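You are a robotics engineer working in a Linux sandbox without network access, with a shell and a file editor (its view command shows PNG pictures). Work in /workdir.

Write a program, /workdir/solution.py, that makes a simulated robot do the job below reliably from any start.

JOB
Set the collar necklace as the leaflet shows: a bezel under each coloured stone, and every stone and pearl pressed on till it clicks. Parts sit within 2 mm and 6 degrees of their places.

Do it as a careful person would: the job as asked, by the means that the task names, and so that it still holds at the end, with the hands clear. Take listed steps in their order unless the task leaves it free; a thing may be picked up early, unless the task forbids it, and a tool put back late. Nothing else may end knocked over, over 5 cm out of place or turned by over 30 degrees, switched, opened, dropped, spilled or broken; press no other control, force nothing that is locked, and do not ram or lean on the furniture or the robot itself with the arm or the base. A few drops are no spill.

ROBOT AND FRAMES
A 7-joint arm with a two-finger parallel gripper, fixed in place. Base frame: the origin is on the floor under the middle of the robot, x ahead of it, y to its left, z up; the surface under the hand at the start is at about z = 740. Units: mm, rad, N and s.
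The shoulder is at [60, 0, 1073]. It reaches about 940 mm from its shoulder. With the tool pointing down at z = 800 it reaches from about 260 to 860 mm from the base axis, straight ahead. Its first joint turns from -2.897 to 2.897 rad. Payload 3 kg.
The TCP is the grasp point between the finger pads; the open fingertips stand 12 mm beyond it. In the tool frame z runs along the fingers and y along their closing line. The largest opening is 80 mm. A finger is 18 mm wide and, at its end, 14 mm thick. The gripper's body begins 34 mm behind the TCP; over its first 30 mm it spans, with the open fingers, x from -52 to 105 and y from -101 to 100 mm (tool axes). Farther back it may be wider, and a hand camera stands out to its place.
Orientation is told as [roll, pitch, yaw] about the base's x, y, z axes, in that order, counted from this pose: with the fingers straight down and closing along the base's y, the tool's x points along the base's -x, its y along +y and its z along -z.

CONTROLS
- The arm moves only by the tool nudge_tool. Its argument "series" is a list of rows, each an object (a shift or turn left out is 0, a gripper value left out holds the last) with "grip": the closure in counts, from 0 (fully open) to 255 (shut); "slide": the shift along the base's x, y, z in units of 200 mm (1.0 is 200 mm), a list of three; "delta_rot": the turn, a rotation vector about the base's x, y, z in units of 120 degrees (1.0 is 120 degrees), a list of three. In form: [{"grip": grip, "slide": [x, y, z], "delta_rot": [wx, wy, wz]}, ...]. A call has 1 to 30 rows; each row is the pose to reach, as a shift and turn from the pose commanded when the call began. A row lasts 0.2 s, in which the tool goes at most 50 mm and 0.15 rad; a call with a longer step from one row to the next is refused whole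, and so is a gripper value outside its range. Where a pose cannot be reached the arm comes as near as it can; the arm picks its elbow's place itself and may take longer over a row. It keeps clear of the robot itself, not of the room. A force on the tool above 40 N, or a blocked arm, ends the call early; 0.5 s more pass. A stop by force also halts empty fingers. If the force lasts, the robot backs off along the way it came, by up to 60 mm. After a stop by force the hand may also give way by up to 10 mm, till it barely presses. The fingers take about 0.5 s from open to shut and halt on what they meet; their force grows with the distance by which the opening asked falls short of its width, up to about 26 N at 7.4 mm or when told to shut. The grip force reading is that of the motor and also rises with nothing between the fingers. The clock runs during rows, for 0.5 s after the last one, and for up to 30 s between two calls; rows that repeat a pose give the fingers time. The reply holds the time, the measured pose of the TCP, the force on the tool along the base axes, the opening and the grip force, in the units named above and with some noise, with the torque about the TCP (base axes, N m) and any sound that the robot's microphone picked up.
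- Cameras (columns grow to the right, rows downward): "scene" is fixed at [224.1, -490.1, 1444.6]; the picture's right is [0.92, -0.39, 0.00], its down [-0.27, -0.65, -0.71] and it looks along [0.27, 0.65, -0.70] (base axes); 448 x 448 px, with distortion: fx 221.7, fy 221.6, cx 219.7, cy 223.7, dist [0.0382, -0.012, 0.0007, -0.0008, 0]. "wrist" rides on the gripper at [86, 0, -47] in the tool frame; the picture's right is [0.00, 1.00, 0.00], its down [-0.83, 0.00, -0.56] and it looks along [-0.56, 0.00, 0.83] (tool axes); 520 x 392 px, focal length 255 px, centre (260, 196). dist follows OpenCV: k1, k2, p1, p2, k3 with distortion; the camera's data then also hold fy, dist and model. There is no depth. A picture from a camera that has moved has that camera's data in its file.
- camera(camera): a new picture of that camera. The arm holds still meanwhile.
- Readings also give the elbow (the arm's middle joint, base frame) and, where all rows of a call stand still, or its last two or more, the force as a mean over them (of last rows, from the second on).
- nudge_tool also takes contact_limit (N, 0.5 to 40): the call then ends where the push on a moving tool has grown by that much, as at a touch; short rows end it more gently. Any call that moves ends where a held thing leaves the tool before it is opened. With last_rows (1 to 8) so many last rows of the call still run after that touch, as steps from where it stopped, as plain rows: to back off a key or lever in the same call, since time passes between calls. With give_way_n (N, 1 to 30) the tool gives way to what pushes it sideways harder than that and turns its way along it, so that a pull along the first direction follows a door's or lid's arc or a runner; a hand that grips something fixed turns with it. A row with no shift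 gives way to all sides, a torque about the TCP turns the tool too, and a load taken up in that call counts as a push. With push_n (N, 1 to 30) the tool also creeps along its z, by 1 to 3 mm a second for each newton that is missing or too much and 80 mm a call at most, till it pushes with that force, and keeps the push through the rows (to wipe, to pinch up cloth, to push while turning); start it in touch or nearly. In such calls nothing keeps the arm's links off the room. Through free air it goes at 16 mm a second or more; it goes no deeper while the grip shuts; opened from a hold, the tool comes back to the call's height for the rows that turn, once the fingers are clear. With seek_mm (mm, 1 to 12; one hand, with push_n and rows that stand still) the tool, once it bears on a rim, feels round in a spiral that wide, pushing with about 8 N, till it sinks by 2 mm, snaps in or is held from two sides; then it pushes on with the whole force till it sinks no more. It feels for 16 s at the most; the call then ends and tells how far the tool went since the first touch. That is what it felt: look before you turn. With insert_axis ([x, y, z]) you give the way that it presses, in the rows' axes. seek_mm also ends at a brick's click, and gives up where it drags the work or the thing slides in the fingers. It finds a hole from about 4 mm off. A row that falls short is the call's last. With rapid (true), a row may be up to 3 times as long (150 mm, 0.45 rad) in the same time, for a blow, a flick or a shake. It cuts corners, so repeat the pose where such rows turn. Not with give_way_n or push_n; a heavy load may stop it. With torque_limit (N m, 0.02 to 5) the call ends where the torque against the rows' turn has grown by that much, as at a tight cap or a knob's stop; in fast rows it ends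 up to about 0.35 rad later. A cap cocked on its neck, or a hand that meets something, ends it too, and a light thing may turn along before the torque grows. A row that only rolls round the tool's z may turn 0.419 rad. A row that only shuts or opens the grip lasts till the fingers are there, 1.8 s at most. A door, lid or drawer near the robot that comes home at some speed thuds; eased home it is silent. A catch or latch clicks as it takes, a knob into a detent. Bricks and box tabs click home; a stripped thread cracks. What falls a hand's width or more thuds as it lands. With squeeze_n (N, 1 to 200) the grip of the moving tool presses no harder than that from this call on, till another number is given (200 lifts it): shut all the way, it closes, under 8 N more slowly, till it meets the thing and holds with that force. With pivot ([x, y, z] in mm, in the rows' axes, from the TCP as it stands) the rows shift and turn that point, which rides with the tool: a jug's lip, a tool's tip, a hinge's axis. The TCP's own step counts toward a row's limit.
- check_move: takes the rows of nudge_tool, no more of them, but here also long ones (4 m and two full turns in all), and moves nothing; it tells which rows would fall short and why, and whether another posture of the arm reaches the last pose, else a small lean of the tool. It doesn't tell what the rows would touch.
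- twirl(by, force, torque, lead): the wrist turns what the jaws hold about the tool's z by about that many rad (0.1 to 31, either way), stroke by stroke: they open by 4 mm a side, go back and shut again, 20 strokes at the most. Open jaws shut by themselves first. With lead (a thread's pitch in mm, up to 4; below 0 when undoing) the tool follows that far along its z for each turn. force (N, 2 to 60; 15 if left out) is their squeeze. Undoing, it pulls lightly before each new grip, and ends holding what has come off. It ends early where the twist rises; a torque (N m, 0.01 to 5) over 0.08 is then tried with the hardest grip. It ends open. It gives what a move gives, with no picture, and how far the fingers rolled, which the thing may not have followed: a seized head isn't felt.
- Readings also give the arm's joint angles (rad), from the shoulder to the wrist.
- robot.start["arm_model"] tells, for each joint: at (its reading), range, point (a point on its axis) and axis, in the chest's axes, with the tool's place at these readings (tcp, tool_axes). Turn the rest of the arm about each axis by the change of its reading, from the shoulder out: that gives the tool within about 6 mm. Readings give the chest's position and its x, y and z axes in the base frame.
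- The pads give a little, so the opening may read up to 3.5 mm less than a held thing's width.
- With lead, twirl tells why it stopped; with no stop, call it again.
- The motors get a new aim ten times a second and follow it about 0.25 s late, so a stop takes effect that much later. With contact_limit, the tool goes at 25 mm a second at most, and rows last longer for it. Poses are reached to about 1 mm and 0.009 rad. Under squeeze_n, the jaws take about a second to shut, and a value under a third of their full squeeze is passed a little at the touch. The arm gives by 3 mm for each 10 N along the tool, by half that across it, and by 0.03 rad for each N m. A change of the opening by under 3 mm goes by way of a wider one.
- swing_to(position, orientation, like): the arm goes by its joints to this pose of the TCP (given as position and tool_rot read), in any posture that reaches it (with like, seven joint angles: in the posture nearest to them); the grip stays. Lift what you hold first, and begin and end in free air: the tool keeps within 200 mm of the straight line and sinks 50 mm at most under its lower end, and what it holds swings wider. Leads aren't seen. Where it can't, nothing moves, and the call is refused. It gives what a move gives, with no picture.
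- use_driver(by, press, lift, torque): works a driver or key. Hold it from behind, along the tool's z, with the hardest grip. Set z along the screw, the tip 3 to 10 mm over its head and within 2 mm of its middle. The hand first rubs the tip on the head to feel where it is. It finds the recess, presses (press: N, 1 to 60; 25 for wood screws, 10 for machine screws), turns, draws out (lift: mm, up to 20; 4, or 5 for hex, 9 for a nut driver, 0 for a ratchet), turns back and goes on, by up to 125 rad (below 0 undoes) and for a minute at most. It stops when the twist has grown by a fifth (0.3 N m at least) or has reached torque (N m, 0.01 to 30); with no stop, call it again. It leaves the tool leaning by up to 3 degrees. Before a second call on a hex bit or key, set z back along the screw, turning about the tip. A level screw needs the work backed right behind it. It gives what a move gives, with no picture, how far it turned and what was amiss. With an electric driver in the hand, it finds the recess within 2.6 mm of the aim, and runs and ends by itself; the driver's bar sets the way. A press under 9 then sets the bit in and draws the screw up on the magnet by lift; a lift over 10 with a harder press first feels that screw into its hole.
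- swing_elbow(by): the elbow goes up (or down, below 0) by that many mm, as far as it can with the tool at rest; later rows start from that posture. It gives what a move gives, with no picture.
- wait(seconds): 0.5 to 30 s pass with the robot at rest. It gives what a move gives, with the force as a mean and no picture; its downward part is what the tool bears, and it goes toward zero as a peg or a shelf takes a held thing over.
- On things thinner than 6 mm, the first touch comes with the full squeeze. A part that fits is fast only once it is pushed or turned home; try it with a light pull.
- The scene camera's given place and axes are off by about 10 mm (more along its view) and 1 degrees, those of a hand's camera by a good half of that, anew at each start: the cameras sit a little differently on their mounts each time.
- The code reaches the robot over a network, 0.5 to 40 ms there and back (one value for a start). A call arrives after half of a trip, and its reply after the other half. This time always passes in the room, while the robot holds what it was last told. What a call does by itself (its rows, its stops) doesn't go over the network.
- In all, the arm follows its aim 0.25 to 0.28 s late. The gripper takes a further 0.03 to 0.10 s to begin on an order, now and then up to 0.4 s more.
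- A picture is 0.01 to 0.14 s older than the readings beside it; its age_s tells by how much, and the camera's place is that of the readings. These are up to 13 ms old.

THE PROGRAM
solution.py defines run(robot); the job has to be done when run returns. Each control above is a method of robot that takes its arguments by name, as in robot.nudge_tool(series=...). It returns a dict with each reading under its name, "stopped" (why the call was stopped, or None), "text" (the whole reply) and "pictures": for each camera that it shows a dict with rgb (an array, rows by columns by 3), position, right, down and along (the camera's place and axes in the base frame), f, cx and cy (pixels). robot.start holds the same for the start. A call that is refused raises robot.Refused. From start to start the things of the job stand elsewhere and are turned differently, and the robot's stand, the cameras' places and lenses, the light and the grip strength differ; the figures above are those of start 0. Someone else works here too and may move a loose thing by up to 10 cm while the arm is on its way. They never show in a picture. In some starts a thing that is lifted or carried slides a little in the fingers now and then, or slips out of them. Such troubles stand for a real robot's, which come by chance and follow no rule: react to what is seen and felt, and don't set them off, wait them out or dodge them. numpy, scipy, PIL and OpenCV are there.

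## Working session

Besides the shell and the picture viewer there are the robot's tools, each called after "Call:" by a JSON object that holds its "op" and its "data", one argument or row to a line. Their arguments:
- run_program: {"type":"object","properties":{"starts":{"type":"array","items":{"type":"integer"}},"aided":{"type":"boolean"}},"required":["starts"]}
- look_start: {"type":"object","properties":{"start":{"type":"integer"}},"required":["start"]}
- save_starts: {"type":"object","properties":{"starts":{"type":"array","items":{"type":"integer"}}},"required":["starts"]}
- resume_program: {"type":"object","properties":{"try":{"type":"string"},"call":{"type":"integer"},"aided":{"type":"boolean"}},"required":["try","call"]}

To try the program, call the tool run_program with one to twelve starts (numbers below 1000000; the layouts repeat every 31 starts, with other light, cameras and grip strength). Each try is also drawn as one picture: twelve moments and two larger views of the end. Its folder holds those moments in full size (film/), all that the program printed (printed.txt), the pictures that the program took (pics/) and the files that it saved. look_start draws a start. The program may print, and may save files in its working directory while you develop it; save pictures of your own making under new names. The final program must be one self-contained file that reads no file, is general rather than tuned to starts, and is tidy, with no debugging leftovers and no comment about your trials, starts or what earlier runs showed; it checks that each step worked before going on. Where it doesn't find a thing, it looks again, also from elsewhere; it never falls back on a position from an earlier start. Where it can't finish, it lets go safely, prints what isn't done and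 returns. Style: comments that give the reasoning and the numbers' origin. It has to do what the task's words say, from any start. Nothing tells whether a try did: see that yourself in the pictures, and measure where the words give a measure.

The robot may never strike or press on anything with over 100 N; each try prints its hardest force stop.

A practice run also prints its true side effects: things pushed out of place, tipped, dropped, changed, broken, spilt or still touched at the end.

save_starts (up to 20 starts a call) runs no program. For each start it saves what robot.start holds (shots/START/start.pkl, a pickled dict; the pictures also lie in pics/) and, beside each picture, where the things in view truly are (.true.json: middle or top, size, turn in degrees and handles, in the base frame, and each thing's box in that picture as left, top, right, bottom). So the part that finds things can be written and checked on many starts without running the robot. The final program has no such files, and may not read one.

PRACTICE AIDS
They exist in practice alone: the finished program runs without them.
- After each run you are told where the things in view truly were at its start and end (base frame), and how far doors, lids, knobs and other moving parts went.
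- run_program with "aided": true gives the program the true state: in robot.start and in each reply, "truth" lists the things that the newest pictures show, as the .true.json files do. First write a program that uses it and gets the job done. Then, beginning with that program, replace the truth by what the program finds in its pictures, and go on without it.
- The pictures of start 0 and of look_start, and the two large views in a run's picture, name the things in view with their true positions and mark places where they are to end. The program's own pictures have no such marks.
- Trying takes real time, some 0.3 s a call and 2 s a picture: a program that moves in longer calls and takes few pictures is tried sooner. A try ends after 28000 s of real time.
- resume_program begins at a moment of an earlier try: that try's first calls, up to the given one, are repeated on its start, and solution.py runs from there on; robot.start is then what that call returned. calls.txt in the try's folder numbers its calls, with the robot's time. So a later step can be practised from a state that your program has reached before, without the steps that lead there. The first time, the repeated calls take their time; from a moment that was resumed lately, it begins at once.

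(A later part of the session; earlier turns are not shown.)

View /workdir/view/m37.png

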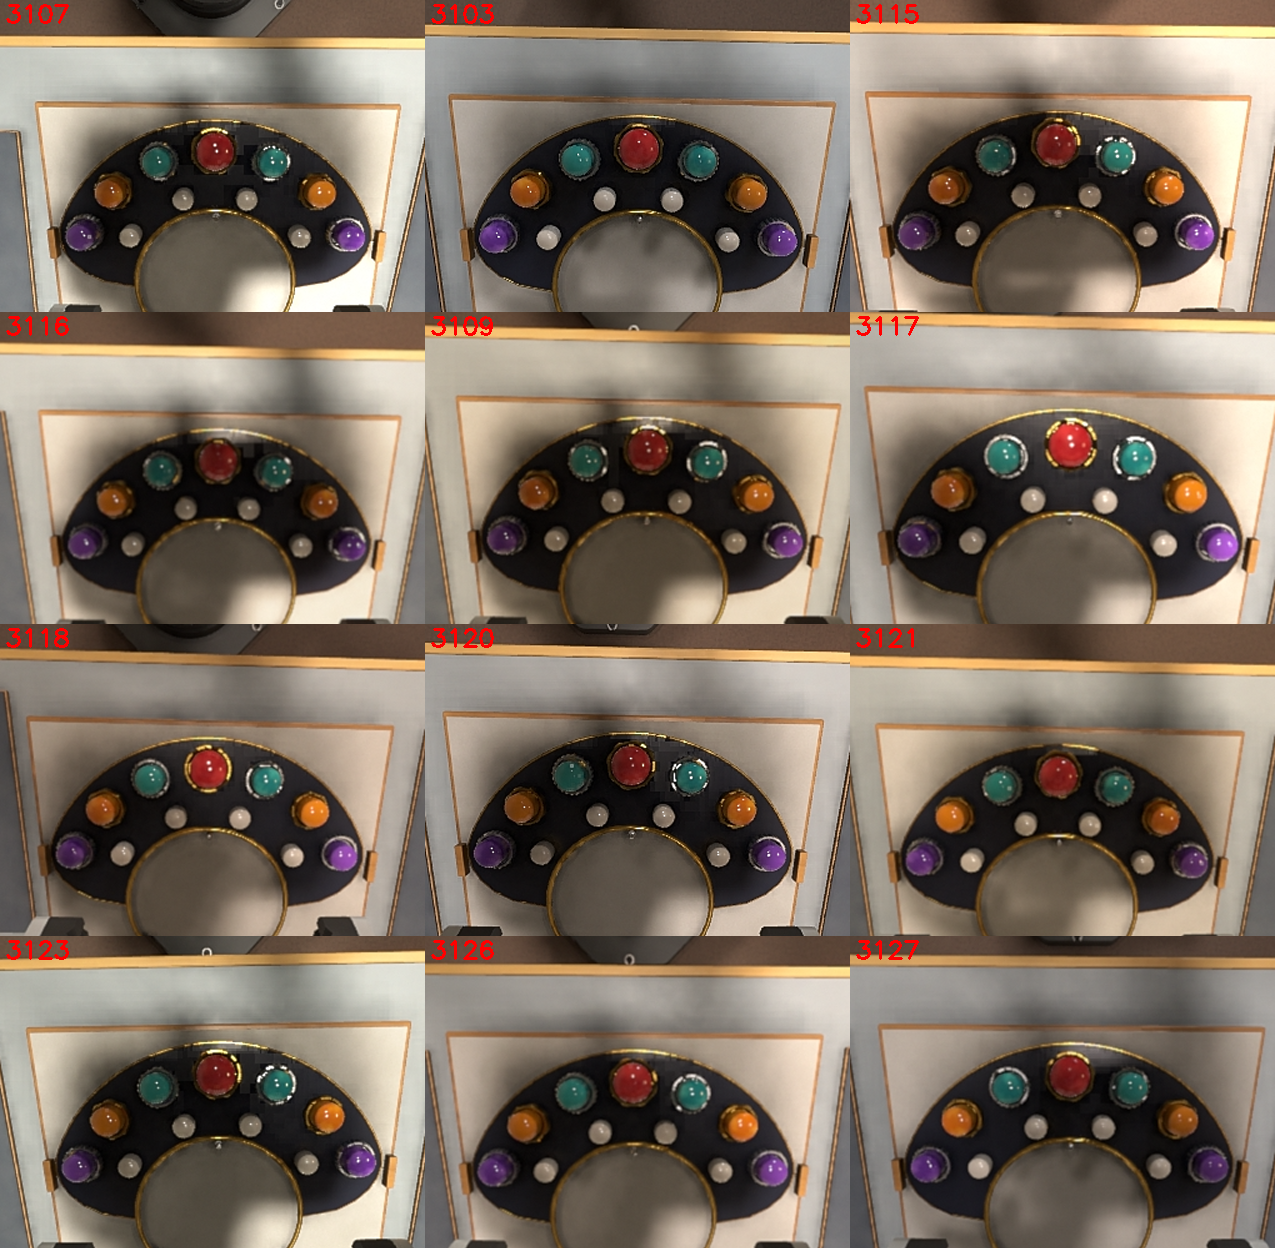

